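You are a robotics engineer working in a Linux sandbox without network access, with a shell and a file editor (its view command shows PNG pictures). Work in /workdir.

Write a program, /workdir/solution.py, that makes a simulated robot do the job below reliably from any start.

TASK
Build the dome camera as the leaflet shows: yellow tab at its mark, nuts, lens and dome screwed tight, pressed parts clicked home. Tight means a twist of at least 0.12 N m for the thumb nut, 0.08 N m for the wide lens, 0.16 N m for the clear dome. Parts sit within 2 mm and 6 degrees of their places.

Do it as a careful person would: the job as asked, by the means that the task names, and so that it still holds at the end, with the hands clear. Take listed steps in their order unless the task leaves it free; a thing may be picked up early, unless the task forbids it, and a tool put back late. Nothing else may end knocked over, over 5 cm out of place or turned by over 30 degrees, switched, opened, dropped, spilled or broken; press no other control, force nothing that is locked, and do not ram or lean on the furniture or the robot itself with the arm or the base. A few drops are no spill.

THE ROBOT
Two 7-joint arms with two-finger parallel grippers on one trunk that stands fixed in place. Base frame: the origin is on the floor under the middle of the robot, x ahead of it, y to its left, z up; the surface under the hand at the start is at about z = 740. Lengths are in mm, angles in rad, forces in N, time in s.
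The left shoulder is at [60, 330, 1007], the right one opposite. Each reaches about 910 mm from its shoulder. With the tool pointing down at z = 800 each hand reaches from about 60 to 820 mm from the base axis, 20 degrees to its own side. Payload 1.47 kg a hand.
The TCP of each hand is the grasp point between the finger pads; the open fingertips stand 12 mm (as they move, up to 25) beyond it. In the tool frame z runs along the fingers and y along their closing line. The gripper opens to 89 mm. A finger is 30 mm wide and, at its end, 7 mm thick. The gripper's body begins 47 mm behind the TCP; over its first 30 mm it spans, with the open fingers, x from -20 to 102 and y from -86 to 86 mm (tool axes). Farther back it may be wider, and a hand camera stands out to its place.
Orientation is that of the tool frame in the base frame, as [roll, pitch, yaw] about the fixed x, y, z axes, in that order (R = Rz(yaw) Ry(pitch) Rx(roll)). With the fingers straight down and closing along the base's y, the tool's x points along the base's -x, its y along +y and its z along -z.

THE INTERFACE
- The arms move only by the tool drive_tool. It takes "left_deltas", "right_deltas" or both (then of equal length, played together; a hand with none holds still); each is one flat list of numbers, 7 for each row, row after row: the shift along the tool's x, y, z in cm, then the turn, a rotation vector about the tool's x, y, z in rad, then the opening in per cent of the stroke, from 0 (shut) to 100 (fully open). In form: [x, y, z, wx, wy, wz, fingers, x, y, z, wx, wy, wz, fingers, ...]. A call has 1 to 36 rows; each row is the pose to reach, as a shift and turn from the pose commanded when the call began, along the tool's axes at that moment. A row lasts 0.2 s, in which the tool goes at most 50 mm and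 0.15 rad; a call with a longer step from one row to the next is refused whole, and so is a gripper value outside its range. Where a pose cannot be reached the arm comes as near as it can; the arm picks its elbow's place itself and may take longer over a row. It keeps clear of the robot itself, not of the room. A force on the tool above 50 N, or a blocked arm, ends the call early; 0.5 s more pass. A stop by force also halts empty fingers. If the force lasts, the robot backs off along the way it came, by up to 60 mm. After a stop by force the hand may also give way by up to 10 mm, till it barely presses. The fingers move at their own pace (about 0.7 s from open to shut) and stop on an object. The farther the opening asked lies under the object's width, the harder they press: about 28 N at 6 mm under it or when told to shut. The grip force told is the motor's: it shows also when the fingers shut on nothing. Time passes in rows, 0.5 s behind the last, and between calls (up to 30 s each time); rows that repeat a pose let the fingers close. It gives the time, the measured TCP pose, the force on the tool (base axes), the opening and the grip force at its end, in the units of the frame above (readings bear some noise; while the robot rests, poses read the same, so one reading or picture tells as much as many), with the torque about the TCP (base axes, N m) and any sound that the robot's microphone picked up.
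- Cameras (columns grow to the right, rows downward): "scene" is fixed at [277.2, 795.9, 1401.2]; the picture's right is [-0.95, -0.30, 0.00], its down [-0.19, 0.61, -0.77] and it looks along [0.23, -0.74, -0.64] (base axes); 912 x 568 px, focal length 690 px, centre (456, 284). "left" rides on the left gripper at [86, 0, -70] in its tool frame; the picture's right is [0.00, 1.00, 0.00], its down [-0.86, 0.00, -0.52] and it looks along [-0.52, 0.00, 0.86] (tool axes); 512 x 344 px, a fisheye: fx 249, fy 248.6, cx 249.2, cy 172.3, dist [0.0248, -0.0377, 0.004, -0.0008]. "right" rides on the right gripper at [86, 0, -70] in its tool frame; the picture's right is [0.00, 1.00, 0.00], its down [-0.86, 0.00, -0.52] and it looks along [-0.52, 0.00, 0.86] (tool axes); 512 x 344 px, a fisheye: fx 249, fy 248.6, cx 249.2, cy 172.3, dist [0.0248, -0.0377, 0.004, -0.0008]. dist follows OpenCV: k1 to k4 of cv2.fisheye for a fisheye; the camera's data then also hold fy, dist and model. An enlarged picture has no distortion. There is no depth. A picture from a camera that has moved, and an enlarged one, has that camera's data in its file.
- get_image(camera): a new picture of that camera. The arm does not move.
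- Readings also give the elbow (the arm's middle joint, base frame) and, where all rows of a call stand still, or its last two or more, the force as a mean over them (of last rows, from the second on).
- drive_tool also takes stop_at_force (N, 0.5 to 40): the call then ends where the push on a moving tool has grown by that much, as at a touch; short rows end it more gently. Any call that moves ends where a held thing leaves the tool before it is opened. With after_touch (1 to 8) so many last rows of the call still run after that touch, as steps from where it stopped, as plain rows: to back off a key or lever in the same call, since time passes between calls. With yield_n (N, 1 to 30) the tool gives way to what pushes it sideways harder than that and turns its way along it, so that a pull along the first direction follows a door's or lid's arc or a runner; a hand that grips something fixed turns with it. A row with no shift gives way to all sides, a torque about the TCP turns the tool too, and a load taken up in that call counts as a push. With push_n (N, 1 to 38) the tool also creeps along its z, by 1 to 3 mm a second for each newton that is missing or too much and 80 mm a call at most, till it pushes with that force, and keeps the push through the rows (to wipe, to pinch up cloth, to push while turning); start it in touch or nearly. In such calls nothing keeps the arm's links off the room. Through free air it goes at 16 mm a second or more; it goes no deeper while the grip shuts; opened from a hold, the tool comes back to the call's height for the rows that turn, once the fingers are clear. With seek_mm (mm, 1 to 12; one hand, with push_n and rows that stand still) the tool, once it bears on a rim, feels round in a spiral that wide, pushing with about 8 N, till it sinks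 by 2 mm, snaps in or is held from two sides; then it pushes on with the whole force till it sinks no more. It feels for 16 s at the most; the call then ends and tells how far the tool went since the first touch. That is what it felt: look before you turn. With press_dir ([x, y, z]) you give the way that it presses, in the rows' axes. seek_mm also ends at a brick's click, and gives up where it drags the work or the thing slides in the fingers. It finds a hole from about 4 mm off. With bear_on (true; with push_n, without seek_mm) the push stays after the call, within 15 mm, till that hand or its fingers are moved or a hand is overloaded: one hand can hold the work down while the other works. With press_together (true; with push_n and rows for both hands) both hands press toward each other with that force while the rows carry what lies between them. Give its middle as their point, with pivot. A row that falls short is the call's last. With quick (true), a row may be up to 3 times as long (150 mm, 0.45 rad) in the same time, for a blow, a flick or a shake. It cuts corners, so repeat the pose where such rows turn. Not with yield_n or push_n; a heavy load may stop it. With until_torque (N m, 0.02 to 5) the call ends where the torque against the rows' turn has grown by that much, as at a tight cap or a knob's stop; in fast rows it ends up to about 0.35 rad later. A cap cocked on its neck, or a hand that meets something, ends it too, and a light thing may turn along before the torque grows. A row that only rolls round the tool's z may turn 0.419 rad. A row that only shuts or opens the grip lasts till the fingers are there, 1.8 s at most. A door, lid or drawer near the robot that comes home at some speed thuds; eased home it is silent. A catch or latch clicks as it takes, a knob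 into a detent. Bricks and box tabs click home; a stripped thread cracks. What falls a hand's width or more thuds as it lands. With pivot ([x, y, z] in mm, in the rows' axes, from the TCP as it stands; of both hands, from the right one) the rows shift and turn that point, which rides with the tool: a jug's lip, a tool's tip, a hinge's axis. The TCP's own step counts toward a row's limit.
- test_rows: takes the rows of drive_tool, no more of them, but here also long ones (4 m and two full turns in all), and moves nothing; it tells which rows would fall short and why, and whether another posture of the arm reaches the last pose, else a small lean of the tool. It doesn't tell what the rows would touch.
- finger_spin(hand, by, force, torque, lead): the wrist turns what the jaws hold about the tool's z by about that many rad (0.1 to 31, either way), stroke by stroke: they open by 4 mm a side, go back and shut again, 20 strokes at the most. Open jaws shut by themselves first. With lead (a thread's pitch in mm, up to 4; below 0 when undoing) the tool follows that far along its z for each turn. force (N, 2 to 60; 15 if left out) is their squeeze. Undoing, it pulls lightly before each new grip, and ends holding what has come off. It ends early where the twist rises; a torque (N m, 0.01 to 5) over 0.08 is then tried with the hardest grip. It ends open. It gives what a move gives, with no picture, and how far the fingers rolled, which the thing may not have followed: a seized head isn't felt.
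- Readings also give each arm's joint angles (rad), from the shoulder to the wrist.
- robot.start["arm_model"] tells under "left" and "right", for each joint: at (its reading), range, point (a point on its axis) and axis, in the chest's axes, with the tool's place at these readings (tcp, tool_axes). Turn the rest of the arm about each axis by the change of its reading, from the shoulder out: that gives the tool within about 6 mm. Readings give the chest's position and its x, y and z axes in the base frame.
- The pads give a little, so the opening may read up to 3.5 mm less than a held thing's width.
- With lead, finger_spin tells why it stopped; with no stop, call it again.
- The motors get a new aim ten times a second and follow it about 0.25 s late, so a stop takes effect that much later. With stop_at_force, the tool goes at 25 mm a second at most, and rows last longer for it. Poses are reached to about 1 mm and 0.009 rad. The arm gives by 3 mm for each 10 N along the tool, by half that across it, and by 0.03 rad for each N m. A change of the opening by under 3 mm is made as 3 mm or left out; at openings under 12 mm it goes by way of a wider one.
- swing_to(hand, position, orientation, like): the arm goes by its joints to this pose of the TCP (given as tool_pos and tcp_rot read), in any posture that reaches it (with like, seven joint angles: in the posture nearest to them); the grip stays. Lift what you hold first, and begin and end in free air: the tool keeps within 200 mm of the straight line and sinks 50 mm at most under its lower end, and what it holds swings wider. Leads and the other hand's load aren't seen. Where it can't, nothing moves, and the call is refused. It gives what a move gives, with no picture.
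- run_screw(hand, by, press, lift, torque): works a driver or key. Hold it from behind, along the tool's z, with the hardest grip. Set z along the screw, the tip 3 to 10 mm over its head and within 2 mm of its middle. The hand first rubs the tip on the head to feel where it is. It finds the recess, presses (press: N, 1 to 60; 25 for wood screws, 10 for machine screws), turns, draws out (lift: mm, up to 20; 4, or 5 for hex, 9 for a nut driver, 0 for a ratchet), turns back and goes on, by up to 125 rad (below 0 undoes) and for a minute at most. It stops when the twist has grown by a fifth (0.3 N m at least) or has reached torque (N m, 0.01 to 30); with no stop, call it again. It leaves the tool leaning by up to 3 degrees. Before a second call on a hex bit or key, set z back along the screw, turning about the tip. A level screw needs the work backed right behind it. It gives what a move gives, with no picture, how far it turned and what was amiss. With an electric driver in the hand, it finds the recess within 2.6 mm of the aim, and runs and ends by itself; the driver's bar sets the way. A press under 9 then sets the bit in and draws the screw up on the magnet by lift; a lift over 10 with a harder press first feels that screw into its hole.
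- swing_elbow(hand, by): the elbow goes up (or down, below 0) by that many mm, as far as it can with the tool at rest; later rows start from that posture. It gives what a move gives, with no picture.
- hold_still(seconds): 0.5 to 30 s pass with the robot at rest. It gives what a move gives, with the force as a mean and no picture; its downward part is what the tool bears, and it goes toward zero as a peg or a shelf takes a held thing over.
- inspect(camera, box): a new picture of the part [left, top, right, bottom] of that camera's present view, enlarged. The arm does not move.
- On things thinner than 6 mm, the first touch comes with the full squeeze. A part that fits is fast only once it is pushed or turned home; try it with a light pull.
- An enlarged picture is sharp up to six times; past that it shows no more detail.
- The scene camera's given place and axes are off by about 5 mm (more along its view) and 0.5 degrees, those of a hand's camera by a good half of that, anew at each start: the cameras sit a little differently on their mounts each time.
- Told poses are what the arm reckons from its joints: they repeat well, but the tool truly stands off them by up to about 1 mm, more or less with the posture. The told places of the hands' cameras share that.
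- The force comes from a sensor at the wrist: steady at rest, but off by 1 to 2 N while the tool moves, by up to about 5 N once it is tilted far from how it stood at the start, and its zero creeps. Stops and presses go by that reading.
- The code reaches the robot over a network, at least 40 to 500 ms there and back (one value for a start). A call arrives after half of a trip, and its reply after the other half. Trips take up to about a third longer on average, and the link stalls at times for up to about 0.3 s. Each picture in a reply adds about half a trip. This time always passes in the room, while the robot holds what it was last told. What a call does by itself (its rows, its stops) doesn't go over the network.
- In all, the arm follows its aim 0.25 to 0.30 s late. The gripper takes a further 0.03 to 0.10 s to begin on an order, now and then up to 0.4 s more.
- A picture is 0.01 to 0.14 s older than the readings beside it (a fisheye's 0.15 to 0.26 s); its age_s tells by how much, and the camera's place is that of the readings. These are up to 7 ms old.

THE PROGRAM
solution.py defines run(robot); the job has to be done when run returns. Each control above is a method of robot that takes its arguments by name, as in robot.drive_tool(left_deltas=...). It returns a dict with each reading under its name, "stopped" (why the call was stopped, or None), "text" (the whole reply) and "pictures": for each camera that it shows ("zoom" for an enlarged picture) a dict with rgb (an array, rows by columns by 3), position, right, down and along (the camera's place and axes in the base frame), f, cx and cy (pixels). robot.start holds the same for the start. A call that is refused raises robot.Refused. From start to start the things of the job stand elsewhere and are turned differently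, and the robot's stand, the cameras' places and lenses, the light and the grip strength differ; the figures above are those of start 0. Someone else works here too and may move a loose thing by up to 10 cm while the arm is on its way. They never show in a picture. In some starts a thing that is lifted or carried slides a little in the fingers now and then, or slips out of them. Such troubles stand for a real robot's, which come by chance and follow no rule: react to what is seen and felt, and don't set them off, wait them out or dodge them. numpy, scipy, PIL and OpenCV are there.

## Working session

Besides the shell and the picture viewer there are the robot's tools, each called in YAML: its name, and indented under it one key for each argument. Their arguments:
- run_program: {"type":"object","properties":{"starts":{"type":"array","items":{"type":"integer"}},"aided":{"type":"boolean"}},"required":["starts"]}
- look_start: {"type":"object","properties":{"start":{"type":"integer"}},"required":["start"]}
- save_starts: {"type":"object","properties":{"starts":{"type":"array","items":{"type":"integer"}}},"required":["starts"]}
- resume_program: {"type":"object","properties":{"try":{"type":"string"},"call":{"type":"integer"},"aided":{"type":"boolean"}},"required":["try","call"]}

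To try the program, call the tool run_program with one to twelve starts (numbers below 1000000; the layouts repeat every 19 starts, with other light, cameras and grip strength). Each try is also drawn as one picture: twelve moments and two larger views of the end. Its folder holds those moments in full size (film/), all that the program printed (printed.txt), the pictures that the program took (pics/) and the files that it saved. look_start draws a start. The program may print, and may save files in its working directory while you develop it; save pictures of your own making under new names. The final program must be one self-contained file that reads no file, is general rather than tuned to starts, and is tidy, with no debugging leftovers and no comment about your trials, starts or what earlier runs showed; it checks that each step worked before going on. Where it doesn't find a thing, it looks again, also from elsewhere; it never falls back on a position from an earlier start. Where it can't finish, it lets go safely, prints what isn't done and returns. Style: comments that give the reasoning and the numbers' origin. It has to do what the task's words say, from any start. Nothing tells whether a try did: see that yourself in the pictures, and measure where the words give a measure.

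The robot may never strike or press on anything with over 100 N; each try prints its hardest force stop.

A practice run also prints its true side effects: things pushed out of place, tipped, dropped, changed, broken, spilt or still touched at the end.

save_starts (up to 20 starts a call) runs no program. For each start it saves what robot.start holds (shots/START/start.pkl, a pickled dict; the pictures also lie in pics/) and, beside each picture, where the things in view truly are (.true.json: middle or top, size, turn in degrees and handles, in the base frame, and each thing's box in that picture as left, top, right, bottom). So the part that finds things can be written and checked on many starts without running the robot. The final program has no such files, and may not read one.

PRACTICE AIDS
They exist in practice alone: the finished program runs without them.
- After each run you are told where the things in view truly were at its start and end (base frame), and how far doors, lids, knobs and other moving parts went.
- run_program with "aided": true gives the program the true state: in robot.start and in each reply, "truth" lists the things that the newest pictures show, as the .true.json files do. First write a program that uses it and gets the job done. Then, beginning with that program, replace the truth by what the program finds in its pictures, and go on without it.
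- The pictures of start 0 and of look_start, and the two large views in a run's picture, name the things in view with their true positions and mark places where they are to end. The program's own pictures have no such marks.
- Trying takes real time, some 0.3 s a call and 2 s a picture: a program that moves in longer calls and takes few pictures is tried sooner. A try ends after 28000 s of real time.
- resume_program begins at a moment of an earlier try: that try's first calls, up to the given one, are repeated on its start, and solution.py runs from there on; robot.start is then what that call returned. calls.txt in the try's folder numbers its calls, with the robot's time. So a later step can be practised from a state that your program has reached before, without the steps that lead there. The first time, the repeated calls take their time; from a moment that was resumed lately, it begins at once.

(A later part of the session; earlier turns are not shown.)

```bash
cd /workdir && cat src/g_job.py
```

```text
# ----------------------------------------------------------------------------------------------
# Looking, taking and putting down
# ----------------------------------------------------------------------------------------------
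Load = namedtuple("Load", "kind width held origin")
# From 960 mm a picture covers 300 mm ahead by 320 mm across. The second round looks between the first one's places.
SURVEY_ROUNDS = ([(336, 120), (486, 120), (650, 120), (650, 420), (486, 420), (336, 420)],
                 [(400, 20), (570, 20), (570, 270), (570, 520), (400, 520), (400, 270)])


class Worker:
    def __init__(self, robot):
        self.link = Link(robot)
        self.hands = [Hand(self.link, side) for side in ("left", "right")]
        self.bench = Bench()

    def other(self, hand):
        return self.hands[hand is self.hands[0]]

    def safe_height(self, hand, start, end):
        """The TCP's height at which a hand and its load pass 12 mm over what stands between two poses."""
        def over(points, radius):
            lowest = min((points @ pose.axes[2]).min() for pose in (start, end))
            return self.bench.top_along(start.at, end.at, radius) + 12 - lowest

        fingers, body = hand_points(min(hand.gap, hand.opening))
        if hand.load:
            # A load is carried low, so that it does not fall far if it slips.
            front = np.r_[fingers, hand.load.held.outer(circle(0, 0, 0, hand.load.kind.radius))]
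            return max(over(front, np.linalg.norm(front[:, :2], axis=1).max() + 20), over(body, 200))
        # An empty hand also clears the tallest loose part, wherever someone may have put it.
        return max(over(fingers, 80), over(body, 200), TRAY_FLOOR + DOME.height + 33)

    def move_over(self, hand, tool):
        """Takes a hand over all things and round the leaflet, till it hangs over a pose."""
        alone = self.other(hand).pose.at[2] > 900
        hand.straighten(alone)
        for _ in range(2):
            start, stops = hand.pose, [tool]
            if abs(hand.wrist_at(tool) - hand.wrist_at(start)) > 0.3:
                stops[:0] = [self.bench.off_leaflet(p) for p in (start, tool) if self.bench.off_leaflet(p) is not p]
            for stop in stops:
                stop = stop.at_height(max(stop.at[2], self.safe_height(hand, stop, stop)))
                arrived = hand.travel(stop, self.safe_height(hand, hand.pose, stop), 24 if hand.load else 45)
            hand.straighten(alone)
            if arrived:
                return
        self.bench.failures.append((hand.side, tool))
        raise Trouble(f"the {hand.side} hand does not reach its place")

    def park(self, hand):
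        spot = np.array([380.0, 380.0 * hand.outward, 980.0])
        if np.linalg.norm(hand.pose.at - spot) > 30:
            yaw = yaw_of(hand.pose) + hand.azimuth(spot) - hand.azimuth(hand.pose.at)
            self.move_over(hand, Pose(spot, tool_axes(yaw - hand.outward * 0.4 * hand.wrist)))

    def approach(self, hand, tool):
        self.park(self.other(hand))
        self.move_over(hand, tool)

    def survey(self, due):
        """Looks over the whole table; a second time, from other places, if something is missing."""
        bench, views = self.bench, []
        for places in SURVEY_ROUNDS:
            for hand in self.hands:
                self.park(self.other(hand))
                for x, y in places:
                    hand.opening = STROKE
                    hand.straighten()
                    hand.travel(hand.hanging(x, hand.outward * y, 960), 960)
                    views.append(hand.view((121, 0, 377, 220)))
                    if hand.mount is MOUNT:
                        hand.calibrate()
                        views[-1].camera = views[-1].tool * hand.mount
            if not bench.learn(views, due):
                break
        if not bench.work:
            raise Trouble(f"the {bench.stage.name} is not to be seen")
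        if bench.stage.marks:
            bench.work = self.find_part(self.visit_work(), Thing(bench.stage, bench.work, 1), bench.work)

    def visit_work(self):
        """Brings the nearer hand over the work."""
        hand = min(self.hands, key=lambda h: apart(h.shoulder, self.bench.work.at))
        hand.opening = STROKE
        self.approach(hand, hand.hanging(*self.bench.work.at[:2], 0))
        return hand

    def find_work(self, hand, stud=(0, 0, 0)):
        """Measures where the work stands now. It is light, so each step shifts it or swings it round a stud."""
        bench, shape = self.bench, self.bench.work_shape()
        pose = bench.work.at_height(bench.floor(bench.work.at))
        view = hand.look(pose.at + 15 * UP, 68)
        if hand.load:
            view = view.behind(hand.load.kind.drums(view.tool * hand.load.held, 1.0))
        if bench.stage.marks:
            guesses = [pose.swung(pose.outer(stud), angle) for angle in np.linspace(-0.4, 0.4, 11)]
        else:
            # The housing stands up to 3 mm high till it has clicked.
            guesses = [pose.shifted(z * UP) for z in range(4)]
        pose = best_of(view, shape, [slide_onto(view, shape, guess, 3.5 if any(stud) else 10) for guess in guesses])
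        if bench.stage.marks and not any(stud):
            pose = turn_onto(view, shape, pose, 0.06)
        fit = settle([(view, shape)], pose, (5, 5, 0.3, 1e-3, 1e-3, 0.05 if bench.stage.marks else 1e-3))
        if fit.support < 0.4:
            raise Trouble(f"the {bench.stage.name} is not where it was")
        bench.work = Pose.upright(fit.pose.at, fit.pose.yaw)
        return bench.work

    def find_part(self, hand, thing, pose):
        """Measures a part from close by. From afar glare may have belied its turn, so it is tried all ways round."""
        bench, kind = self.bench, thing.kind
        shape = bench.work_shape() if kind is bench.stage else kind.shape
        near = [solid for solid in bench.solids(thing) if solid.distance(pose.at) < kind.radius + 40]
        view = hand.look(pose.at + kind.height / 2 * UP, kind.radius + 14).behind(near)

        def fit_from(guess):
            guess = slide_onto(view, shape, guess, 7)
            guess = turn_onto(view, shape, guess, 0.3) if kind.marks else guess
            return settle([(view, shape)], guess, (5, 5, 0.4, 1e-3, 1e-3, 0.1 if kind.marks else 1e-3))

        pose = pose.at_height(bench.floor(pose.at))
        fit = fit_from(pose)
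        # The card on its edge is alike from both sides.
        if kind.marks and kind is not CARD:
            palette = Palette(view)
            guesses = [palette.turned(kind, fit.pose), *(pose.swung(pose.at, angle) for angle in TURNS[2::2])]
            fits = [fit, *map(fit_from, guesses)]
            # Two of the three studs fit at a wrong turn too, so the colours count as well as the outline.
            merits = 0.5 * palette.merits(kind, [f.pose for f in fits]) + [f.support + 0.05 * (f is fit) for f in fits]
            fit = fits[merits.argmax()]
        if fit.support < 0.4:
            raise Trouble(f"the {kind.name} is not where it was")
        return Pose.upright(fit.pose.at, fit.pose.yaw)

    def find_load(self, hand):
        """Measures how the held part sits between the fingers."""
        load, kind = hand.load, hand.load.kind
        if not hand.holds(load.width):
            raise Trouble(f"the {kind.name} is no longer in the hand")
        view = hand.look((hand.pose * load.held).at + kind.height / 2 * UP, kind.radius + 10)
        prior = view.tool * load.held
        slack = (1, 1, 0.4, 0.02, 0.02, 0.04 if kind is BOARD else 1e-3)
        fit = settle([(view, kind.shape)], slide_onto(view, kind.shape, prior, 2.5), slack, prior=prior)
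        if fit.support < 0.35 or apart(fit.pose.at, prior.at) > 2:
            raise Trouble(f"the {kind.name} has slid in the fingers")
        held = Pose(view.tool.inner(fit.pose.at), load.held.axes @ turn(wrap(fit.pose.yaw - prior.yaw) * UP))
        hand.load = load._replace(held=held)

    def close_on(self, hand, tool, width):
        """Goes down round a part of this width and shuts the jaws on it."""
        hand.go(tool.at_height(hand.pose.at[2]))
        if hand.lower(tool, 5) < 1.5:
            hand.settle_at(tool, 0.7)
            hand.set_gap(0)
            if hand.holds(width):
                return
        self.bench.failures.append((hand.side, tool))
        raise Trouble("the fingers do not get round the part")

    def grasp(self, plan, pose):
        hand, grip = plan.hand, plan.grip
        self.close_on(hand, pose * grip.held.inverse(), grip.width)
        # The jaws centre the part between them; along their pads it stays where it was seen.
        seen = hand.pose.inner(pose.at)
        hand.load = Load(plan.thing.kind, grip.width, Pose((seen[0], grip.held.at[1], seen[2]), grip.held.axes), pose)
        self.bench.forget(plan.thing)

    def pick(self, plan):
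        hand, grip, thing = plan.hand, plan.grip, plan.thing
        tool, hand.opening = plan.start * grip.held.inverse(), grip.width + SPARE
        # The leaning fingers would hide half of the seal, so the hand looks at it before it leans.
        self.approach(hand, Pose(plan.start.at, tool_axes(yaw_of(tool))) if thing.kind is SEAL else tool)
        pose = self.find_work(hand) if thing.kind is self.bench.stage else self.find_part(hand, thing, plan.start)
        if abs(wrap(pose.yaw - plan.start.yaw)) > 0.45 and thing.kind is not self.bench.stage:
            self.bench.forget(thing)
            self.bench.loose.append(thing._replace(pose=pose))
            raise ChangeOfPlan(f"the {thing.kind.name} is turned another way than it seemed")
        if thing.kind is SEAL:
            self.move_over(hand, pose * grip.held.inverse())
        self.grasp(plan, pose)

    def let_go(self, hand, width):
        hand.set_gap(width + SPARE)
        hand.load = None
        hand.go(hand.pose.at_height(max(hand.pose.at[2], self.safe_height(hand, hand.pose, hand.pose))), 12)

    def put_down(self, hand, pose):
        tool = pose * hand.load.held.inverse()
        self.move_over(hand, tool)
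        hand.lower(tool.shifted(4 * UP), 4)
        hand.lower(tool.shifted(-3 * UP), 1.2, 5)
        self.let_go(hand, hand.load.width)

    def relay(self, plan):
        """Moves a loose part to another place on the table."""
        self.pick(plan)
        self.put_down(plan.hand, plan.goal)
        self.bench.loose.append(plan.thing._replace(pose=plan.goal))
        return self.bench.loose[-1]

    def withdraw(self):
        """Puts back what a hand carries, lets go of all else, and parks both hands: a leaning one first."""
        hands = sorted(self.hands, key=lambda hand: -hand.pose.lean)
        for hand in hands:
            if hand.load and hand.holds(hand.load.width):
                with contextlib.suppress(Trouble):
                    self.put_down(hand, hand.load.origin)
            if hand.load:
                # The hand goes on for about 20 mm after a part has left it.
                place, origin = (hand.pose * hand.load.held).at, hand.load.origin.at
                self.bench.drops.append(place - min(20.0, apart(place, origin)) * level(heading(place - origin)))
            hand.load = None
            if hand.pose.at[2] < 900:
                hand.set_gap(hand.gap + SPARE if hand.gap > 1.2 else 0)
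                hand.go(hand.pose * Pose((0, 0, -80 if hand.pose.lean > 0.3 else -45)), 12)
        for hand in hands:
            with contextlib.suppress(Trouble):
                self.park(hand)

    def examine(self, part, place, reach):
        """Looks at a place from four sides; gives the part if it is within `reach` of there, however it lies."""
        bench, hand = self.bench, min(self.hands, key=lambda h: apart(h.shoulder, place))
        place, out, spots = np.array([*place[:2], TRAY_FLOOR]), hand.azimuth(place), bench.resting_places(place, reach)
        over = place - max(0.0, apart(hand.shoulder, place) - 680) * level(out) + 80 * UP
        hand.opening, views = STROKE, []
        for wrist in (-2.3, -0.8, 0.8, 2.3) if spots else ():
            with contextlib.suppress(Trouble):
                self.approach(hand, bench.off_leaflet(Pose(over, tool_axes(out + math.pi + wrist))))
                views.append(hand.look(place + part.height / 2 * UP, part.radius + reach + 10))
        thing = hunt(views, part, spots) if len(views) > 1 else None
        # An upright part is measured once more before it is taken, so it needs less proof.
        return thing if thing and thing.score > (0.5 if thing.pose.lean > 0.01 else 0.42) else None

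    def stand_up(self, thing):
        """Takes a part that lies, leans or stands on the work to a free spot; gives that spot."""
        bench, kind, lean = self.bench, thing.kind, thing.pose.lean
        spots = bench.free_spots(thing, self.hands)
        if kind.sides:
            # The hand tips it by up to 60 degrees, from where it falls on its foot. A hemmed-in part is only moved.
            grips, solids = grips_of_fallen(kind, lean), bench.solids()
            costs = [bench.costs(hand, grips[0], [thing.pose], solids)[0] for hand in self.hands]
            hand = self.hands[np.argmin(costs)]
            if min(costs) < 25:
                goals = [kind.resting(spot, hand.azimuth(spot), max(0.0, lean - 1.05)) for spot in spots[::10]]
                plan = bench.plan(thing, goals, [hand], grips[:1])
            else:
                plan = bench.plan(thing, [kind.resting(spots[0], yaw, lean) for yaw in TURNS], self.hands, grips)
        else:
            # A large part is held as ever, with the hand leaning as it does.
            plan = bench.plan(thing, [Pose.upright(spots[0], yaw) for yaw in TURNS], self.hands, GRIPS[kind])
        plan.hand.opening = plan.grip.width + SPARE
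        self.approach(plan.hand, plan.start * plan.grip.held.inverse())
        self.grasp(plan, plan.start)
        self.put_down(plan.hand, plan.goal)
        bench.drops.append(kind.middle(plan.goal))
        return bench.drops[-1]

    def make_ready(self, step, place, reach):
        """Sees to it that a step's part, if there is one near a place, stands on the table or in a tray."""
        bench = self.bench
        for _ in range(3):
            thing = self.examine(step.kind, place, reach)
            # One that has fallen into its place is left there.
            if not thing or (thing.pose.lean < 0.2 and apart(thing.pose.at, bench.work.outer(step.seat)) < 3):
                return
            if thing.pose.lean < 0.01 and thing.pose.at[2] == bench.floor(thing.pose.at):
                bench.loose.append(thing)
                return
            place, reach = self.stand_up(thing), 15

    def recover(self, step):
        """Makes sure of a step's loose parts after a mishap: from afar, a fallen one is mistaken or missed."""
        bench, part = self.bench, step.kind
        seen = sorted(bench.spare(part), key=lambda thing: -thing.score)
        strays = sorted(bench.strays(), key=lambda place: apart(place, [bench.work.at, *bench.drops][-1]))
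< truncated lines 276-376 >
...hand)

    def screw_axis(self, hand, step, side=SIDE):
        """A frame on a thread's axis; its x points to the side from which the hand works."""
        work = self.bench.work
        axis = work.outer((*step.seat[:2], 0))
        return Pose.upright(axis, heading(axis - work.at) if step.kind is NUT else self.screw_side(hand, side))

    def put_on(self, step):
        """Fetches a step's part and sets it into its place; gives the hand that did it."""
        bench, kind, screwed = self.bench, step.kind, isinstance(step.fastening, Thread)
        rest = np.array([*step.seat[:2], step.rest])
        goals = [bench.work * Pose.upright(rest + 30 * screwed * UP, yaw) for yaw in ([0] if kind.marks else TURNS)]
        plan = self.bring_near(kind, goals)
        hand = plan.hand
        if screwed:
            self.present(hand, step)
            goal = self.screw_axis(hand, step) * Pose.upright(step.rest * UP, math.pi + 0.45)
            plan = self.best_plan([plan.thing], [goal], [hand])
        place = bench.work.inverse() * plan.goal
        self.pick(plan)
        if not any(self.insert(hand, step, self.take_aim(hand, place)) for _ in range(2)):
            bench.failures.append((hand.side, hand.pose))
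            raise Trouble(f"the {kind.name} does not go in")
        if not hand.holds(hand.load.width):
            raise Trouble(f"the {kind.name} has left the hand")
        bench.fitted.append(step)
        width, axis, hand.load = hand.load.width, (hand.pose * hand.load.held).at, None
        if screwed:
            self.stroke(hand, axis, 0.9, step.fastening.snug)
        self.let_go(hand, width)
        return hand

    def take_aim(self, hand, place):
        """Measures the work and the held part from one pose, so that the camera's errors cancel."""
        tool = self.bench.work * place * hand.load.held.inverse()
        aside = tool.shifted((33 + 0.3 * hand.load.kind.radius) * level(yaw_of(tool)))
        self.approach(hand, aside.at_height(self.safe_height(hand, aside, tool)))
        self.find_load(hand)
        return self.find_work(hand) * place * hand.load.held.inverse()

    def insert(self, hand, step, tool):
        """Lowers the held part to its rest, pecking round the aim if it meets the rim; tells if it went in."""
        hover = tool.shifted((step.entry + 2 - step.rest) * UP)
        hand.go(tool.at_height(hand.pose.at[2]), 24)
        if hand.lower(hover, 5) > 1.5:
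            return False
        deep = 3 + min(2.5, 0.55 * (step.entry - step.rest))
        for peck in PECKS:
            hand.settle_at(hover.shifted(peck))
            if hand.lower(tool.shifted(peck - 3 * UP), 1.2, deep) < deep:
                return True
            hand.go(hand.pose.at_height(hover.at[2]), 5)
        return False

    def find_fitted(self, hand, step, least=0.3):
        """Gives the pose of a step's part in the frame of its seat. One that is not there has to be fetched anew."""
        bench, kind = self.bench, step.kind
        # The fingers move on past the part, out of the camera's sight of it.
        yaw = yaw_of(hand.pose)
        self.approach(hand, Pose(bench.work.outer(step.seat) + 35 * level(yaw), tool_axes(yaw)))
        seat = self.find_work(hand) * Pose(step.seat)
        blinds = [drum for other in bench.fitted if other is not step
                  for drum in other.kind.drums(bench.work * Pose(other.seat), -0.5)]
        view = hand.look(seat.at + kind.height / 2 * UP, kind.radius + 12).behind(blinds)
        heights = np.arange(-1, step.rest - step.seat[2] + 3, 0.4)
        pose = best_of(view, kind.shape, [seat.shifted(z * UP) for z in heights])
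        if kind is MODULE:
            pose = turn_onto(view, kind.shape, pose, 0.6)
        fit = settle([(view, kind.shape)], pose, (0.5, 0.5, 1, 0.01, 0.01, 0.1 if kind.marks else 1e-3))
        if fit.support < least or apart(fit.pose.at, seat.at) > 2:
            bench.fitted.remove(step)
            raise Trouble(f"the {kind.name} is not in its place")
        return seat.inverse() * fit.pose

    def easiest(self, hand, grips, poses):
        """Of the ways to hold a part that is on the work, the tool's pose with the most room and the least turning."""
        bench, options = self.bench, []
        for grip in grips:
            tools = [pose * grip.held.inverse() for pose in poses]
            costs = bench.costs(hand, grip, poses, bench.solids()) + grip.toll
            options += zip(costs + [abs(hand.wrist_at(tool) - hand.wrist) for tool in tools], tools)
        return min(options, key=lambda option: option[0])[1]

    def true_up(self, hand, step, seen):
        """Turns the night module on its column till its tab is at the mark: nothing there guides it."""
        width = GRIPS[MODULE][0].width
        for _ in range(3):
            # A little over a third of the task's 6 degrees.
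            if abs(seen.yaw) < 0.04:
                return
            part = self.bench.work * Pose(step.seat) * Pose.upright(seen.at, seen.yaw)
            tool, hand.opening = self.easiest(hand, GRIPS[MODULE], [part]), width + SPARE
            self.approach(hand, tool)
            self.close_on(hand, tool, width)
            hand.go(hand.pose.swung(part.at, -seen.yaw))
            self.let_go(hand, width)
            seen = self.find_fitted(hand, step)
        if abs(seen.yaw) > 0.08:
            raise Trouble("the yellow tab is not at its mark")

    def press_home(self, hand, step):
        push = step.fastening
        poses = [self.bench.work * Pose.upright(step.seat, yaw) for yaw in TURNS]
        home, hand.opening = self.easiest(hand, [grip_at(push.gap, push.z * UP)], poses), push.gap
        hover = home.shifted((step.rest - step.seat[2] + 4) * UP)
        self.approach(hand, home)
        if hand.lower(hover, 5) > 1.5:
            raise Trouble(f"the {step.kind.name} stands too high to be pressed")
        hand.settle_at(hover, 0.6)
        done = hand.press(home, push.silent)
        # Under the push, fingers that stand apart may have closed in on the part.
        self.let_go(hand, push.gap)
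        if not done:
            raise Trouble(f"the {step.kind.name} does not go home")

    def stroke(self, hand, axis, angle, snug):
        """Shuts the jaws and turns them clockwise with a light push; tells if the twist rose to `snug`."""
        start, hand.opening = hand.pose, 0
        sweep = [start.swung(axis, -a) for a in np.linspace(0, angle, math.ceil(angle / 0.38) + 1)]
        push = hand.push(5)
        stopped = hand.drive([start, *(p.shifted(push) for p in sweep), sweep[-1].shifted(0.2 * push)],
                             quick=True, until_torque=snug)
        return bool(stopped)

    def wind_back(self, hand, thread, axis, offset, angle):
        """Opens the jaws and turns them to an angle, counted anticlockwise from the middle of their swing."""
        tool = wrench(thread, axis, offset)
        now, hand.opening = wrap(yaw_of(hand.pose) - yaw_of(tool)), thread.width + SPARE - 2
        back = [tool.swung(axis.at, a) for a in np.linspace(now, angle, 2 + int(abs(angle - now) / 0.38))]
        hand.drive([hand.pose, *back[1:], back[-1], back[-1]], quick=True)

    def run_down(self, hand, step):
        """Turns a nut, lens or dome stroke by stroke till it is snug.

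        A stroke also stops now and then where the part only binds, so it takes two stops in a row near the
        thread's end, and four before that.
        """
        thread, stops, share = step.fastening, 0, 0.0
        while share < 1.3 and stops < (2 if share > 0.85 else 4):
            axis = self.screw_axis(hand, step)
            self.wind_back(hand, thread, axis, thread.offset, SWING)
            yaw = yaw_of(hand.pose)
            stopped = self.stroke(hand, axis.at, 2 * SWING, thread.snug)
            share += abs(wrap(yaw - yaw_of(hand.pose))) / thread.length
            if not hand.holds(thread.width):
                raise Trouble(f"the {step.kind.name} is no longer between the fingers")
            if stopped and step.kind is NUT:
                self.find_work(hand, step.seat)
            stops = stops + 1 if stopped else 0

    def hold_down(self, hand, side, hold):
        """Leans a hand's shut fingertips on the work, from opposite `side`."""
        out = -level(side)
        # The camera goes to the side that takes the last joint toward the middle of its range.
        way_round = 1 if wrap(side - hand.azimuth(self.bench.work.at)) > 0 else -1
        axes = turn((heading(out) - way_round * math.pi / 2) * UP) @ turn((-way_round * hold.lean, 0, 0)) @ DOWN
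        tool = Pose(self.bench.work.at + hold.radius * out + hold.z * UP - tip_depth(0) * axes[:, 2], axes)
        back = 1.6 * out if hold.sideways else UP
        hand.opening = 0
        # It takes its posture while still well away from the other arm.
        self.move_over(hand, Pose(hand.pose.at, axes))
        self.move_over(hand, tool * Pose((0, 0, -80)))
        hand.go(tool.shifted(5 * back) * Pose((0, 0, -8)), 20)
        hand.go(tool.shifted(5 * back), 5, stop_at_force=6)
        touched = 0.5 < hand.lower(tool.shifted(-5 * back), 1.2, 8 * back @ back, back) < 8 * back @ back
        if touched:
            height, way = hand.pose.at[2], unit(-UP - 0.15 * out) @ axes
            hand.drive([hand.pose] * 6, push_n=hold.force, bear_on=True, press_dir=way.tolist())
        if not touched or hand.pose.at[2] < height - 5:
            raise Trouble("the holding hand finds no hold")

    def twist_on(self, hand, axis, thread, zero, most):
        """Turns shut jaws by up to 0.7 rad, till the twist is that of a tight part; gives the most that it was.

        The first step is short, as the part may be tight already. The pads ride over a seated nut's ten corners,
        and the twist peaks for only 0.2 rad at each; so the steps shorten again as the most twist nears the goal.
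        """
        left, peak = 0.7, 0.0
        angle = least = min(0.06, thread.pace / 3)
        while left > 0.04 and peak < thread.tight:
            if hand.drive([hand.pose.swung(axis, -share * angle) for share in (0.33, 0.67, 1, 1, 1)]):
                raise Trouble("the hands are in each other's way")
            left, peak = left - angle, max(peak, hand.twist(axis) - zero)
            angle = min(left, max(least, thread.pace * (1 - max(most, peak) / thread.tight)))
        return peak

    def tighten(self, hand, step):
        """Twists a part on, by the wrist's torque reading, while the other hand holds; tells if it got tight.

        The reading is good to 0.02 N m, so the goal has to be passed by far, reached in two grips or neared in four.
        """
        thread, helper, axis = step.fastening, self.other(hand), self.screw_axis(hand, step, FAR_SIDE)
        peaks, tight = [], False
        while not tight and len(peaks) < 12 + thread.length:
            # To keep clear of the other hand, this one stands 9 mm back and swings only 0.35 rad to either side.
            self.wind_back(hand, thread, axis, 9, 0.35)
            zero = hand.twist(axis.at)
            hand.set_gap(0)
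            if not peaks:
                self.hold_down(helper, axis.yaw, thread.hold)
            peaks.append(self.twist_on(hand, axis.at, thread, zero, max(peaks[-3:], default=0.0)))
            shares = np.array(peaks) / thread.tight
            tight = shares.max() >= 1.5 or (shares >= 1).sum() >= 2 or (shares >= 0.85).sum() >= 4
        hand.set_gap(thread.width + SPARE)
        helper.go(helper.pose * Pose((0, 0, -80)), 12)
        return tight

    def screw_home(self, hand, step):
        thread = step.fastening
        self.present(hand, step)
        hand.opening = thread.width + SPARE
        tool = wrench(thread, self.screw_axis(hand, step), thread.offset)
        self.approach(hand, tool)
        self.close_on(hand, tool, thread.width)
        self.run_down(hand, step)
        tight = self.tighten(hand, step)
        self.let_go(hand, thread.width)
        if not tight:
            raise Trouble(f"the {step.kind.name} does not get tight")

    def get_on(self, step):
        """Sees to it that a step's part is in its place; gives the hand that is there and the part's pose."""
        bench = self.bench
        # A part that is nowhere on the table may have fallen into its place, but that takes better proof.
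        missing = len(bench.spare(step.kind)) < bench.wanted(step.kind)
        least = 0.3 if step in bench.fitted else 0.5
        if missing and step not in bench.fitted:
            bench.fitted.append(step)
        if step in bench.fitted:
            hand = self.visit_work()
            try:
                return hand, self.find_fitted(hand, step, least)
            except Trouble:
                if step in bench.fitted:
                    raise
        hand = self.put_on(step)
        return hand, self.find_fitted(hand, step)

    def do(self, step, clicks):
        """Does one step. `clicks` is how many had been heard before it: a part may click as it is set in."""
        if self.bench.stage is BASE:
            self.place_base()
        hand, seen = self.get_on(step)
        if isinstance(step.fastening, Push):
            if self.link.clicks == clicks:
                if step.kind is MODULE:
                    self.true_up(hand, step, seen)
                self.press_home(hand, step)
                self.find_fitted(hand, step)
        else:
            if step.fastening:
                self.screw_home(hand, step)
                seen = self.find_fitted(hand, step)
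            # One picture tells a height to about 1.5 mm only; a part that has not gone down stands 5 mm or more high.
            if seen.at[2] > 3.5:
                raise Trouble(f"the {step.kind.name} stands {seen.at[2]:.0f} mm too high")
        self.bench.finished.append(step)

    def build(self):
        """Does the steps in order. After any trouble it lets go, looks over the table and tries again."""
        lost = True
        for step in STEPS:
            clicks, self.bench.drops = self.link.clicks, []
            for attempt in range(8):
                try:
                    if lost:
                        self.survey(step.kind)
                    if lost and attempt and step not in self.bench.fitted:
                        self.recover(step)
                    lost = False
                    self.do(step, clicks)
                    break
                except Trouble as trouble:
                    print(f"{step.kind.name}: {trouble}")
                    lost = not isinstance(trouble, ChangeOfPlan)
                    self.withdraw()
            else:
                return STEPS[STEPS.index(step):]
        return []


def run(robot):
    builder = Builder(robot)
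    undone = builder.build()
    builder.withdraw()
    print("Not done: " + ", ".join(step.kind.name for step in undone) if undone else "The dome camera is built.")
```

```bash
cd /workdir && sed -n 270,380p src/g_job.py
```

```text
    def recover(self, step):
        """Makes sure of a step's loose parts after a mishap: from afar, a fallen one is mistaken or missed."""
        bench, part = self.bench, step.kind
        seen = sorted(bench.spare(part), key=lambda thing: -thing.score)
        strays = sorted(bench.strays(), key=lambda place: apart(place, [bench.work.at, *bench.drops][-1]))
        places = [*[(thing.pose.at, 12) for thing in seen], *[(place, 32) for place in bench.drops[::-1][:2]],
                  *[(place, 12 + 0.5 * part.radius) for place in strays[:4]]]
        for index, (place, reach) in enumerate(places):
            if index < len(seen):
                bench.forget(seen[index])
            elif len(bench.spare(part)) == bench.wanted(part):
                break
            try:
                self.make_ready(step, place, reach)
            except Trouble as trouble:
                print(f"{part.name}: {trouble}")
                self.withdraw()


# ----------------------------------------------------------------------------------------------
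# The steps of the leaflet
# ----------------------------------------------------------------------------------------------
PECKS = [np.zeros(3), *circle(0, 0, 0, 0.7, 6), *circle(0, 0, 0, 1.4, 8)]
SWING = 1.1  # rad to either side: any farther, and a finger that turns a nut meets the board's column
# From which side of the work a hand screws, in rad outward from straight ahead; the other hand holds from opposite.
# Where that one leans far, it has to lean across its own arm, or its wrist would lock.
SIDE, FAR_SIDE = 1.35, 2.1


def wrench(thread, axis, offset):
    """The pose in which a hand turns a part: its camera outward, its fingers `offset` mm out from the axis."""
    return axis * grip_at(thread.width, thread.z * UP, math.pi, 0, -offset).held.inverse()


class Builder(Worker):
    def best_plan(self, things, goals, hands):
        """A part is built in with the fingers upright, if it has such a grip."""
        kind = things[0].kind
        grips = [grip for grip in GRIPS[kind] if grip.held.lean < 0.1] or GRIPS[kind]
        return min((self.bench.plan(thing, goals, hands, grips) for thing in things), key=lambda plan: plan.cost)

    def bring_near(self, kind, goals):
        """Plans a part's way to the work. One that is far off or hemmed in is first moved to a free spot."""
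        things = [self.stand_card(thing) if thing.kind is FLAT_CARD else thing for thing in self.bench.spare(kind)]
        if not things:
            raise Trouble(f"no {kind.name} is to be seen")
        direct = self.best_plan(things, goals, self.hands)
        spot = self.bench.free_spots(direct.thing, self.hands)[0]
        with self.bench.leaving_out(direct.thing):
            moved = [Thing(kind, Pose.upright(spot, yaw), 1) for yaw in (TURNS[::4] if kind.marks else [0])]
            onward = self.best_plan(moved, goals, self.hands)
        ends = [onward.thing.pose] if kind.marks else [Pose.upright(spot, yaw) for yaw in TURNS]
        relay = min((self.bench.plan(thing, ends, self.hands, GRIPS[kind]) for thing in things), key=lambda p: p.cost)
        if relay.cost + onward.cost > direct.cost - 15:
            return direct
        return self.best_plan([self.relay(relay)], goals, self.hands)

    def stand_card(self, thing):
        """Lays the card with its lower edge away from a shoulder, where there is room, and tips it onto that edge."""
        bench, solids = self.bench, self.bench.solids(thing)
        options = [(hand, Pose.upright(spot, hand.azimuth(spot) - math.pi / 2))
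                   for spot in bench.free_spots(thing, self.hands)[::10] for hand in self.hands]
        hand, pose = min(options, key=lambda o: bench.costs(o[0], TIPPING_GRIP, [o[1], o[1] * TIPPED], solids).sum())
        thing = self.relay(bench.plan(thing, [pose], self.hands, GRIPS[FLAT_CARD]))
        self.pick(Plan(0, hand, TIPPING_GRIP, thing, thing.pose, None))
        flat = hand.load.origin
        self.put_down(hand, flat * TIPPED)
        bench.loose.append(Thing(CARD, flat * STOOD, 1))
        return bench.loose[-1]

    def work_spot(self, within):
        """The best place on the bare table for the work, and how much better it is than the present one."""
        bench = self.bench
        thing = Thing(bench.stage, bench.work, 1)
        spots = [spot for spot in bench.free_spots(thing, self.hands, within) if spot[2] == TABLE]
        spots = np.array([bench.work.at, *spots[:1]])
        unease = bench.unease(spots, thing, self.hands)
        return spots[unease.argmin()], unease[0] - unease.min()

    def place_base(self):
        """Moves the base to where both hands reach it with room to spare, unless it stands there already."""
        bench = self.bench
        spot, gain = self.work_spot(math.inf)
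        if gain > 15:
            goals = [Pose.upright(spot, yaw) for yaw in TURNS]
            plan = bench.plan(Thing(BASE, bench.work, 1), goals, self.hands, GRIPS[BASE])
            self.pick(plan)
            bench.work = None
            self.put_down(plan.hand, plan.goal)
            bench.work = plan.goal

    def screw_side(self, hand, side=SIDE):
        return hand.azimuth(self.bench.work.at) + side * hand.outward

    def present(self, hand, step):
        """Turns the work on the table, by the board's column, till a nut's stud is on this hand's side."""
        bench = self.bench
        yaw = self.screw_side(hand) - heading(step.seat)
        if step.kind is NUT and abs(wrap(bench.work.yaw - yaw)) > 0.3:
            goal = Pose.upright(self.work_spot(25)[0], yaw)
            self.pick(bench.plan(Thing(DECK, bench.work, 1), [goal], [hand], GRIPS[DECK]))
            held, width, hand.load = hand.load.held, hand.load.width, None
            hand.travel((goal * held.inverse()).at_height(hand.pose.at[2]), hand.pose.at[2], 10)
            bench.work = hand.pose * held
            self.let_go(hand, width)
            self.find_work(hand)

    def screw_axis(self, hand, step, side=SIDE):
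        """A frame on a thread's axis; its x points to the side from which the hand works."""
        work = self.bench.work
```

```bash
cd /workdir && cat src/f_bench.py
```

```text
# ----------------------------------------------------------------------------------------------
# How each part is held, where it goes and how it is fastened
# ----------------------------------------------------------------------------------------------
SPARE = 8.0  # the jaws open this much wider than a part
Grip = namedtuple("Grip", "width held toll")  # held: the part's pose in the tool frame


def grip_at(width, point, yaw=0.0, tilt=0.0, offset=0.0):
    """The grip that puts a point of the part between the fingertips, `offset` mm from their middle."""
    axes = tool_axes(yaw, tilt)
    held = Pose(point - axes @ (offset, 0, tip_depth(width)), axes).inverse()
    return Grip(width, held, (offset / 8) ** 2 + 10 * abs(tilt))


def grips_of(width, tips, yaws=(0.0,)):
    """Grips with the fingertips so high over a part's foot: off their middle near a wall, leaning to reach far."""
    ways = [(0, 0), *[(way * tilt, way * offset) for way in (1, -1)
                      for tilt, offset in ((0, 8), (0, 12), (0.2, 8), (0.35, 8))]]
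    return [grip_at(width, max(tips, 1.5 + 7.5 * abs(tilt)) * UP, yaw, tilt, offset)
            for yaw in yaws for tilt, offset in ways]


def grips_of_fallen(kind, lean):
    """Grips with upright fingers on a small part that leans or lies. From the first, its foot juts out behind."""
    radius, low, high = kind.sides[0]
    part, grips = Pose(axes=turn((0, lean, 0))), []
    dip = min(5.0, radius * math.sin(lean) + (low + high) / 2 * math.cos(lean) - 1.5)
    for offset in (-11, 0, 11):
        # Beside a wall the jaws may have to take a lying part by its ends or by two corners.
        for yaw in TURNS[::2 if lean > 1.4 else 12] + math.pi:
            across, along = abs(math.cos(yaw)), abs(math.sin(yaw))
            point = part.outer(((low + high) * across ** 2 + kind.height * along ** 2) / 2 * UP) - dip * UP
            width, held, toll = grip_at(2 * radius * across + kind.height * along, point, yaw, 0, offset)
            grips.append(Grip(width, held * part, toll + 20 * across * along))
    return grips


ENDS = (-math.pi / 2, math.pi / 2)
GRIPS = {
    SLEEVE: grips_of(13, 4.5), BOARD: grips_of(32, 14, TURNS), NUT: grips_of(15, 2.5),
    FLAT_CARD: grips_of(21.7, 1.5, ENDS) + grips_of(13.9, 1.5, (0, math.pi)), CARD: grips_of(21.7, 7.5, ENDS),
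    CAPSULE: grips_of(14, 7), MICROPHONE: grips_of(11.8, 7), MODULE: grips_of(14, 11, ENDS),
    IR_RING: grips_of(25.6, 9.5), LENS: grips_of(30, 4.5), HOUSING: grips_of(54.3, 34.5), LINER: grips_of(53, 5),
    DOME: grips_of(59, 2),
    # The seal squashes, so one corner of the fingers takes it by the upper half of its wall.
    SEAL: [grip_at(2.4, np.array([0, y, 5.3]), 0, -math.pi / 4, -15.5) for y in (-17, 17)],
    # The base is wider than the jaws open: they take two of its studs, or later the board's column.
    BASE: [grip_at(apart(a, b) + 4.8, np.array([*np.add(a, b) / 2, 16.5]), heading(np.subtract(a, b)) + math.pi / 2)
           for a in STUDS for b in STUDS if a != b],
    DECK: [grip_at(32, 36 * UP, yaw) for yaw in TURNS],
}
# Taken at a slant of 55 degrees, the flat card can be tipped by 78 degrees, from where it falls on its edge.
TIPPING_GRIP = grip_at(21.7, np.array([0, -2.55, 1.3]), -math.pi / 2, math.radians(-55), -15.5)
TIPPED = Pose((0, 6.95, 0), turn((math.radians(-78), 0, 0))) * Pose((0, -6.95, 0))
STOOD = Pose.upright((0, 10.2, 0), math.pi)

# A push fit: the fingertips, so far apart, press on the part so high over its foot. A silent one has no catch.
Push = namedtuple("Push", "gap z silent", defaults=(False,))
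# How the other hand keeps the work from turning: its shut fingertips come from above, or else from the side, to a
# radius and a height, and bear on it with a lean and a force.
Hold = namedtuple("Hold", "radius z lean force sideways", defaults=(False,))
# A thread. The fingers turn it with their tips at height z and `offset` mm off its axis, by about `length` rad,
# till the twist reaches `snug`. They then tighten it to `tight`, a third or more over the task's figure, in steps
# of up to `pace` rad.
Thread = namedtuple("Thread", "width z offset length snug tight pace hold")
NUT_THREAD = Thread(15, 23.6, 9, 35, 0.06, 0.16, 0.35, Hold(29.5, 24.5, 0.52, 12))
# The lens would turn the infrared ring along, so that one is held, by the edge of its flange.
LENS_THREAD = Thread(30, 59, 0, 15, 0.05, 0.125, 0.3, Hold(22.4, 46.9, 0.79, 16, True))
DOME_THREAD = Thread(59, 44, 0, 16, 0.075, 0.23, 0.1, Hold(41, 39.5, 0.79, 18))
# Heights are those of the part's foot over the base's: it ends at `seat`, stands at `entry` if it misses its
# way in, and sinks to `rest` under a light push.
Step = namedtuple("Step", "kind seat entry rest fastening", defaults=(None,))
STEPS = [
    *[Step(SLEEVE, (*stud, 4.6), STUD_TOP, 7) for stud in STUDS],
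    Step(BOARD, (0, 0, 15), STUD_TOP, 15),
    *[Step(NUT, (*stud, 16.7), STUD_TOP, 22, NUT_THREAD) for stud in STUDS],
    Step(CARD, (0, -35.8, 16.7), 22, 17.3, Push(0, 14)),
    Step(CAPSULE, (*ORANGE_SOCKET, 17), 22, 17.5, Push(0, 12.8, True)),
    Step(MICROPHONE, (*WHITE_SOCKET, 17), 22, 17.5, Push(0, 13.5)),
    Step(MODULE, (0, 0, 41), 44.6, 41.7, Push(0, 20.2)),
    Step(IR_RING, (0, 0, 45), 62, 46, Push(28, 8)),
    Step(LENS, (0, 0, 53.5), 61, 56, LENS_THREAD),
    Step(SEAL, (0, 0, 53), 66, 60.5, Push(33, 9.5, True)),
    Step(HOUSING, (0, 0, 4), 10, 5, Push(58, 32)),
    Step(LINER, (0, 0, 41), 45, 42, Push(36, 23, True)),
    Step(DOME, (0, 0, 37), 46, 43, DOME_THREAD),
]


# ----------------------------------------------------------------------------------------------
# What stands where, and which grip has room
# ----------------------------------------------------------------------------------------------
Plan = namedtuple("Plan", "cost hand grip thing start goal")


class Bench:
    def __init__(self):
        self.ground, self.trays, self.leaflet, self.table = None, [], [], None
        self.loose, self.work = [], None
        self.fitted, self.finished = [], []  # the steps whose parts are on the work, and are also fastened
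        self.failures, self.drops = [], []  # where a hand has failed to grip, and has lost the part that is due

    @property
    def stage(self):
        kinds = [step.kind for step in self.fitted]
        return SHELL if HOUSING in kinds else DECK if BOARD in kinds else BASE

    def floor(self, point):
        in_tray = any(tray.distance(np.array([*point[:2], TRAY_FLOOR])) < -5 for tray in self.trays)
        return TRAY_FLOOR if in_tray else TABLE

    def wanted(self, kind):
        return kind.count - sum(step.kind is kind for step in self.fitted)

    def spare(self, kind):
        return [thing for thing in self.loose if thing.kind.part is kind]

    def learn(self, views, due):
        """Takes all places from a set of pictures; gives the kinds that are wanted but not found."""
        self.ground = ground = Ground(views)
        self.trays, self.leaflet, self.table = ground.trays(), ground.leaflet(), ground.table()
        counts = {kind: self.wanted(kind) for kind in [*PARTS, self.stage]}
        # The card lies flat until it is due.
        kinds = [kind for kind in [*PARTS, FLAT_CARD, self.stage] if kind is not CARD or due is CARD]
        kinds = [kind for kind in kinds if counts[kind.part]]
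        things = [thing for view in views for thing in Palette(view).things(kinds, self.floor)]
        things = choose([thing for thing in things if abs(thing.pose.at[1]) < BAY], counts)
        self.loose = [thing for thing in things if thing.kind is not self.stage]
        self.work = next((thing.pose for thing in things if thing.kind is self.stage), None)
        return [kind for kind in counts if sum(thing.kind.part is kind for thing in things) < counts[kind]]

    def strays(self):
        """Where something lies that the survey has not told for sure."""
        sure = [drum for thing in self.loose if thing.score > 0.5 for drum in thing.kind.drums(thing.pose)]
        slabs = [slab._replace(low=(-10, -1000, -1000), high=(1000,) * 3) for slab in self.leaflet]
        return self.ground.strays(self.table, [*sure, *slabs, Drum(self.work, self.stage.radius + 5, 0, 50)])

    def resting_places(self, place, reach):
        """The places near a given one on which a part may have come to rest: a row for each level that is there."""
        spots = np.pad(disc(reach, 1.5) + place[:2], ((0, 0), (0, 1)))
        others = [thing.pose.at for thing in self.loose if thing.score > 0.5]
        others += [self.work.outer(step.seat) for step in self.fitted if any(step.seat[:2])]
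        spots = [spot for spot in spots if all(apart(spot, other) > 8 for other in others)]
        beside = np.array([spot for spot in spots if apart(spot, self.work.at) > self.stage.radius - 5])
        upon = np.array([spot for spot in spots if apart(spot, self.work.at) < self.stage.radius])
        rows = [beside + z * UP for z in {self.floor(spot) for spot in beside[::7]}]
        return rows + [upon + (self.work.at[2] + self.stage.zones[0][2]) * UP] if len(upon) else rows

    def forget(self, thing):
        self.loose = [other for other in self.loose if other is not thing]

    @contextlib.contextmanager
    def leaving_out(self, thing):
        loose = self.loose
        self.forget(thing)
        yield
        self.loose = loose

    def work_shape(self):
        """The work's outline, with the small parts on it as things that hide some of it."""
        bulk = [(x + step.seat[0], y + step.seat[1], radius - 0.1, step.seat[2], step.seat[2] + top)
                for step in self.fitted if step.kind not in (BOARD, HOUSING) for radius, top, x, y in step.kind.body]
        # Once the nuts are down, they show best how the board is turned.
        nuts = [rim._replace(z=rim.z + step.seat[2], at=step.seat[:2]) for rim in NUT.shape.edges[:2]
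                for step in self.finished if step.kind is NUT and self.stage is DECK]
        return Shape([*self.stage.shape.edges, *nuts], [*self.stage.shape.bulk, *bulk])

    def solids(self, without=None):
        """All that stands on the table, but for the leaflet and one thing."""
        solids = [wall for tray in self.trays for wall in tray_walls(tray)]
        solids += [drum for thing in self.loose if thing is not without for drum in thing.kind.drums(thing.pose)]
        if self.work and not (without and without.kind is self.stage):
            solids += BASE.drums(self.work)
            solids += [drum for step in self.fitted for drum in step.kind.drums(self.work * Pose(step.seat))]
        return solids

    def top_along(self, start, end, radius):
        """The height of the tallest thing within a radius of a straight way."""
        way = np.linspace(start, end, 40)
        tops = [max(map(self.floor, way))]
        for solid in self.solids():
            way[:, 2] = top = solid.pose.at[2] + np.ravel(solid.high)[-1]
            if solid.distance(way).min() < radius:
                tops.append(top)
        return max(tops)

    def off_leaflet(self, tool):
        """The pose, drawn back from the leaflet as far as the hand needs to turn round (its body is 135 mm long)."""
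        for slab in self.leaflet:
            lack = 145 - slab.distance(tool.at + 47 * UP)
            if lack > 0:
                tool = tool.shifted(-lack / math.cos(LEAFLET_LEAN) * level(slab.pose.yaw))
        return tool

    def crowding(self, tools, gap, solids):
        """For each pose, how much the fingers lack of 6 mm of room, and the hand's body of 16 mm."""
        fingers, body = hand_points(gap)
        points = np.array([tool.outer(np.r_[fingers, body]) for tool in tools])
        wanted = np.r_[np.full(len(fingers), 6.0), np.full(len(body), 16.0)]
        near = [solid for solid in solids if solid.distance(tools[0].at) < 220]
        return sum((np.maximum(wanted - solid.distance(points), 0).max(1) ** 2 for solid in [*near, *self.leaflet]),
                   np.zeros(len(tools)))

    def costs(self, hand, grip, poses, solids):
        """What speaks against holding a part at each of some poses, those that have failed before included."""
        tools = [pose * grip.held.inverse() for pose in poses]
        failed = [sum(side == hand.side and apart(tool.at, old.at) < 20 and abs(wrap(yaw_of(tool) - yaw_of(old))) < 0.5
                      for side, old in self.failures) for tool in tools]
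        efforts = [hand.effort(tool) for tool in tools]
        return self.crowding(tools, grip.width + SPARE, solids) + efforts + 25 * np.array(failed)

    def plan(self, thing, goals, hands, grips):
        """The best hand and grip to take a thing to one of some poses."""
        # A round thing counts as turned any way, as long as the jaws close about level.
        lean = thing.pose.lean
        turns = [0] if thing.kind.marks or (thing.kind.sides and lean > 0.01) else TURNS
        turns = [yaw for yaw in turns if abs(math.sin(lean) * math.sin(yaw)) < 0.2]
        starts = [thing.pose * Pose.upright((0, 0, 0), yaw) for yaw in turns]
        solids, plans = self.solids(thing), []
        for hand in hands:
            for grip in grips:
                first, second = (self.costs(hand, grip, poses, solids) for poses in (starts, goals))
                wrists = [[hand.wrist_at(pose * grip.held.inverse()) for pose in poses] for poses in (starts, goals)]
                # Of ways that are equally good, that with the least turning is the quickest.
                cost = first[:, None] + second + 0.3 * np.abs(np.subtract.outer(*wrists)) + grip.toll
                i, j = np.unravel_index(cost.argmin(), cost.shape)
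                plans.append(Plan(cost[i, j], hand, grip, thing, starts[i], goals[j]))
        return min(plans, key=lambda plan: plan.cost)

    def unease(self, spots, thing, hands):
        """What speaks against places for a thing: too little room, the leaflet, or a bad reach for either hand."""
        points = spots * (1, 1, 0) + (TRAY_FLOOR + 1) * UP
        room = np.min([solid.distance(points) for solid in self.solids(thing)]
                      + [[cv2.pointPolygonTest(self.table, (x, y), True) for x, y, _ in spots]], 0) - thing.kind.radius
        reaches = np.array([np.linalg.norm((spots - hand.shoulder)[:, :2], axis=1) for hand in hands])
        # A hand that leans in to hold the work cannot fold its arm any closer than 500 mm.
        nearest = 500 if thing.kind is self.stage else 0
        lacks = [(30 - room) / 3, 4 * (4 - room), *(reaches - 630) / 5, *(nearest - reaches) / 5,
                 *[(120 - slab.distance(points)) / 5 for slab in self.leaflet]]
        return (np.maximum(lacks, 0) ** 2).sum(0)

    def free_spots(self, thing, hands, within=math.inf):
        """Places for a thing that both hands reach, the best and then the nearest first."""
        spots = plane((350, 640), (-400, 401), TABLE, 10.0).reshape(-1, 3)
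        ways = np.linalg.norm(spots - thing.pose.at, axis=1)
        order = np.argsort(self.unease(spots, thing, hands) + 0.01 * ways)
        return [np.array([*spot[:2], self.floor(spot)]) for spot in spots[order[ways[order] < within][:300]]]
```

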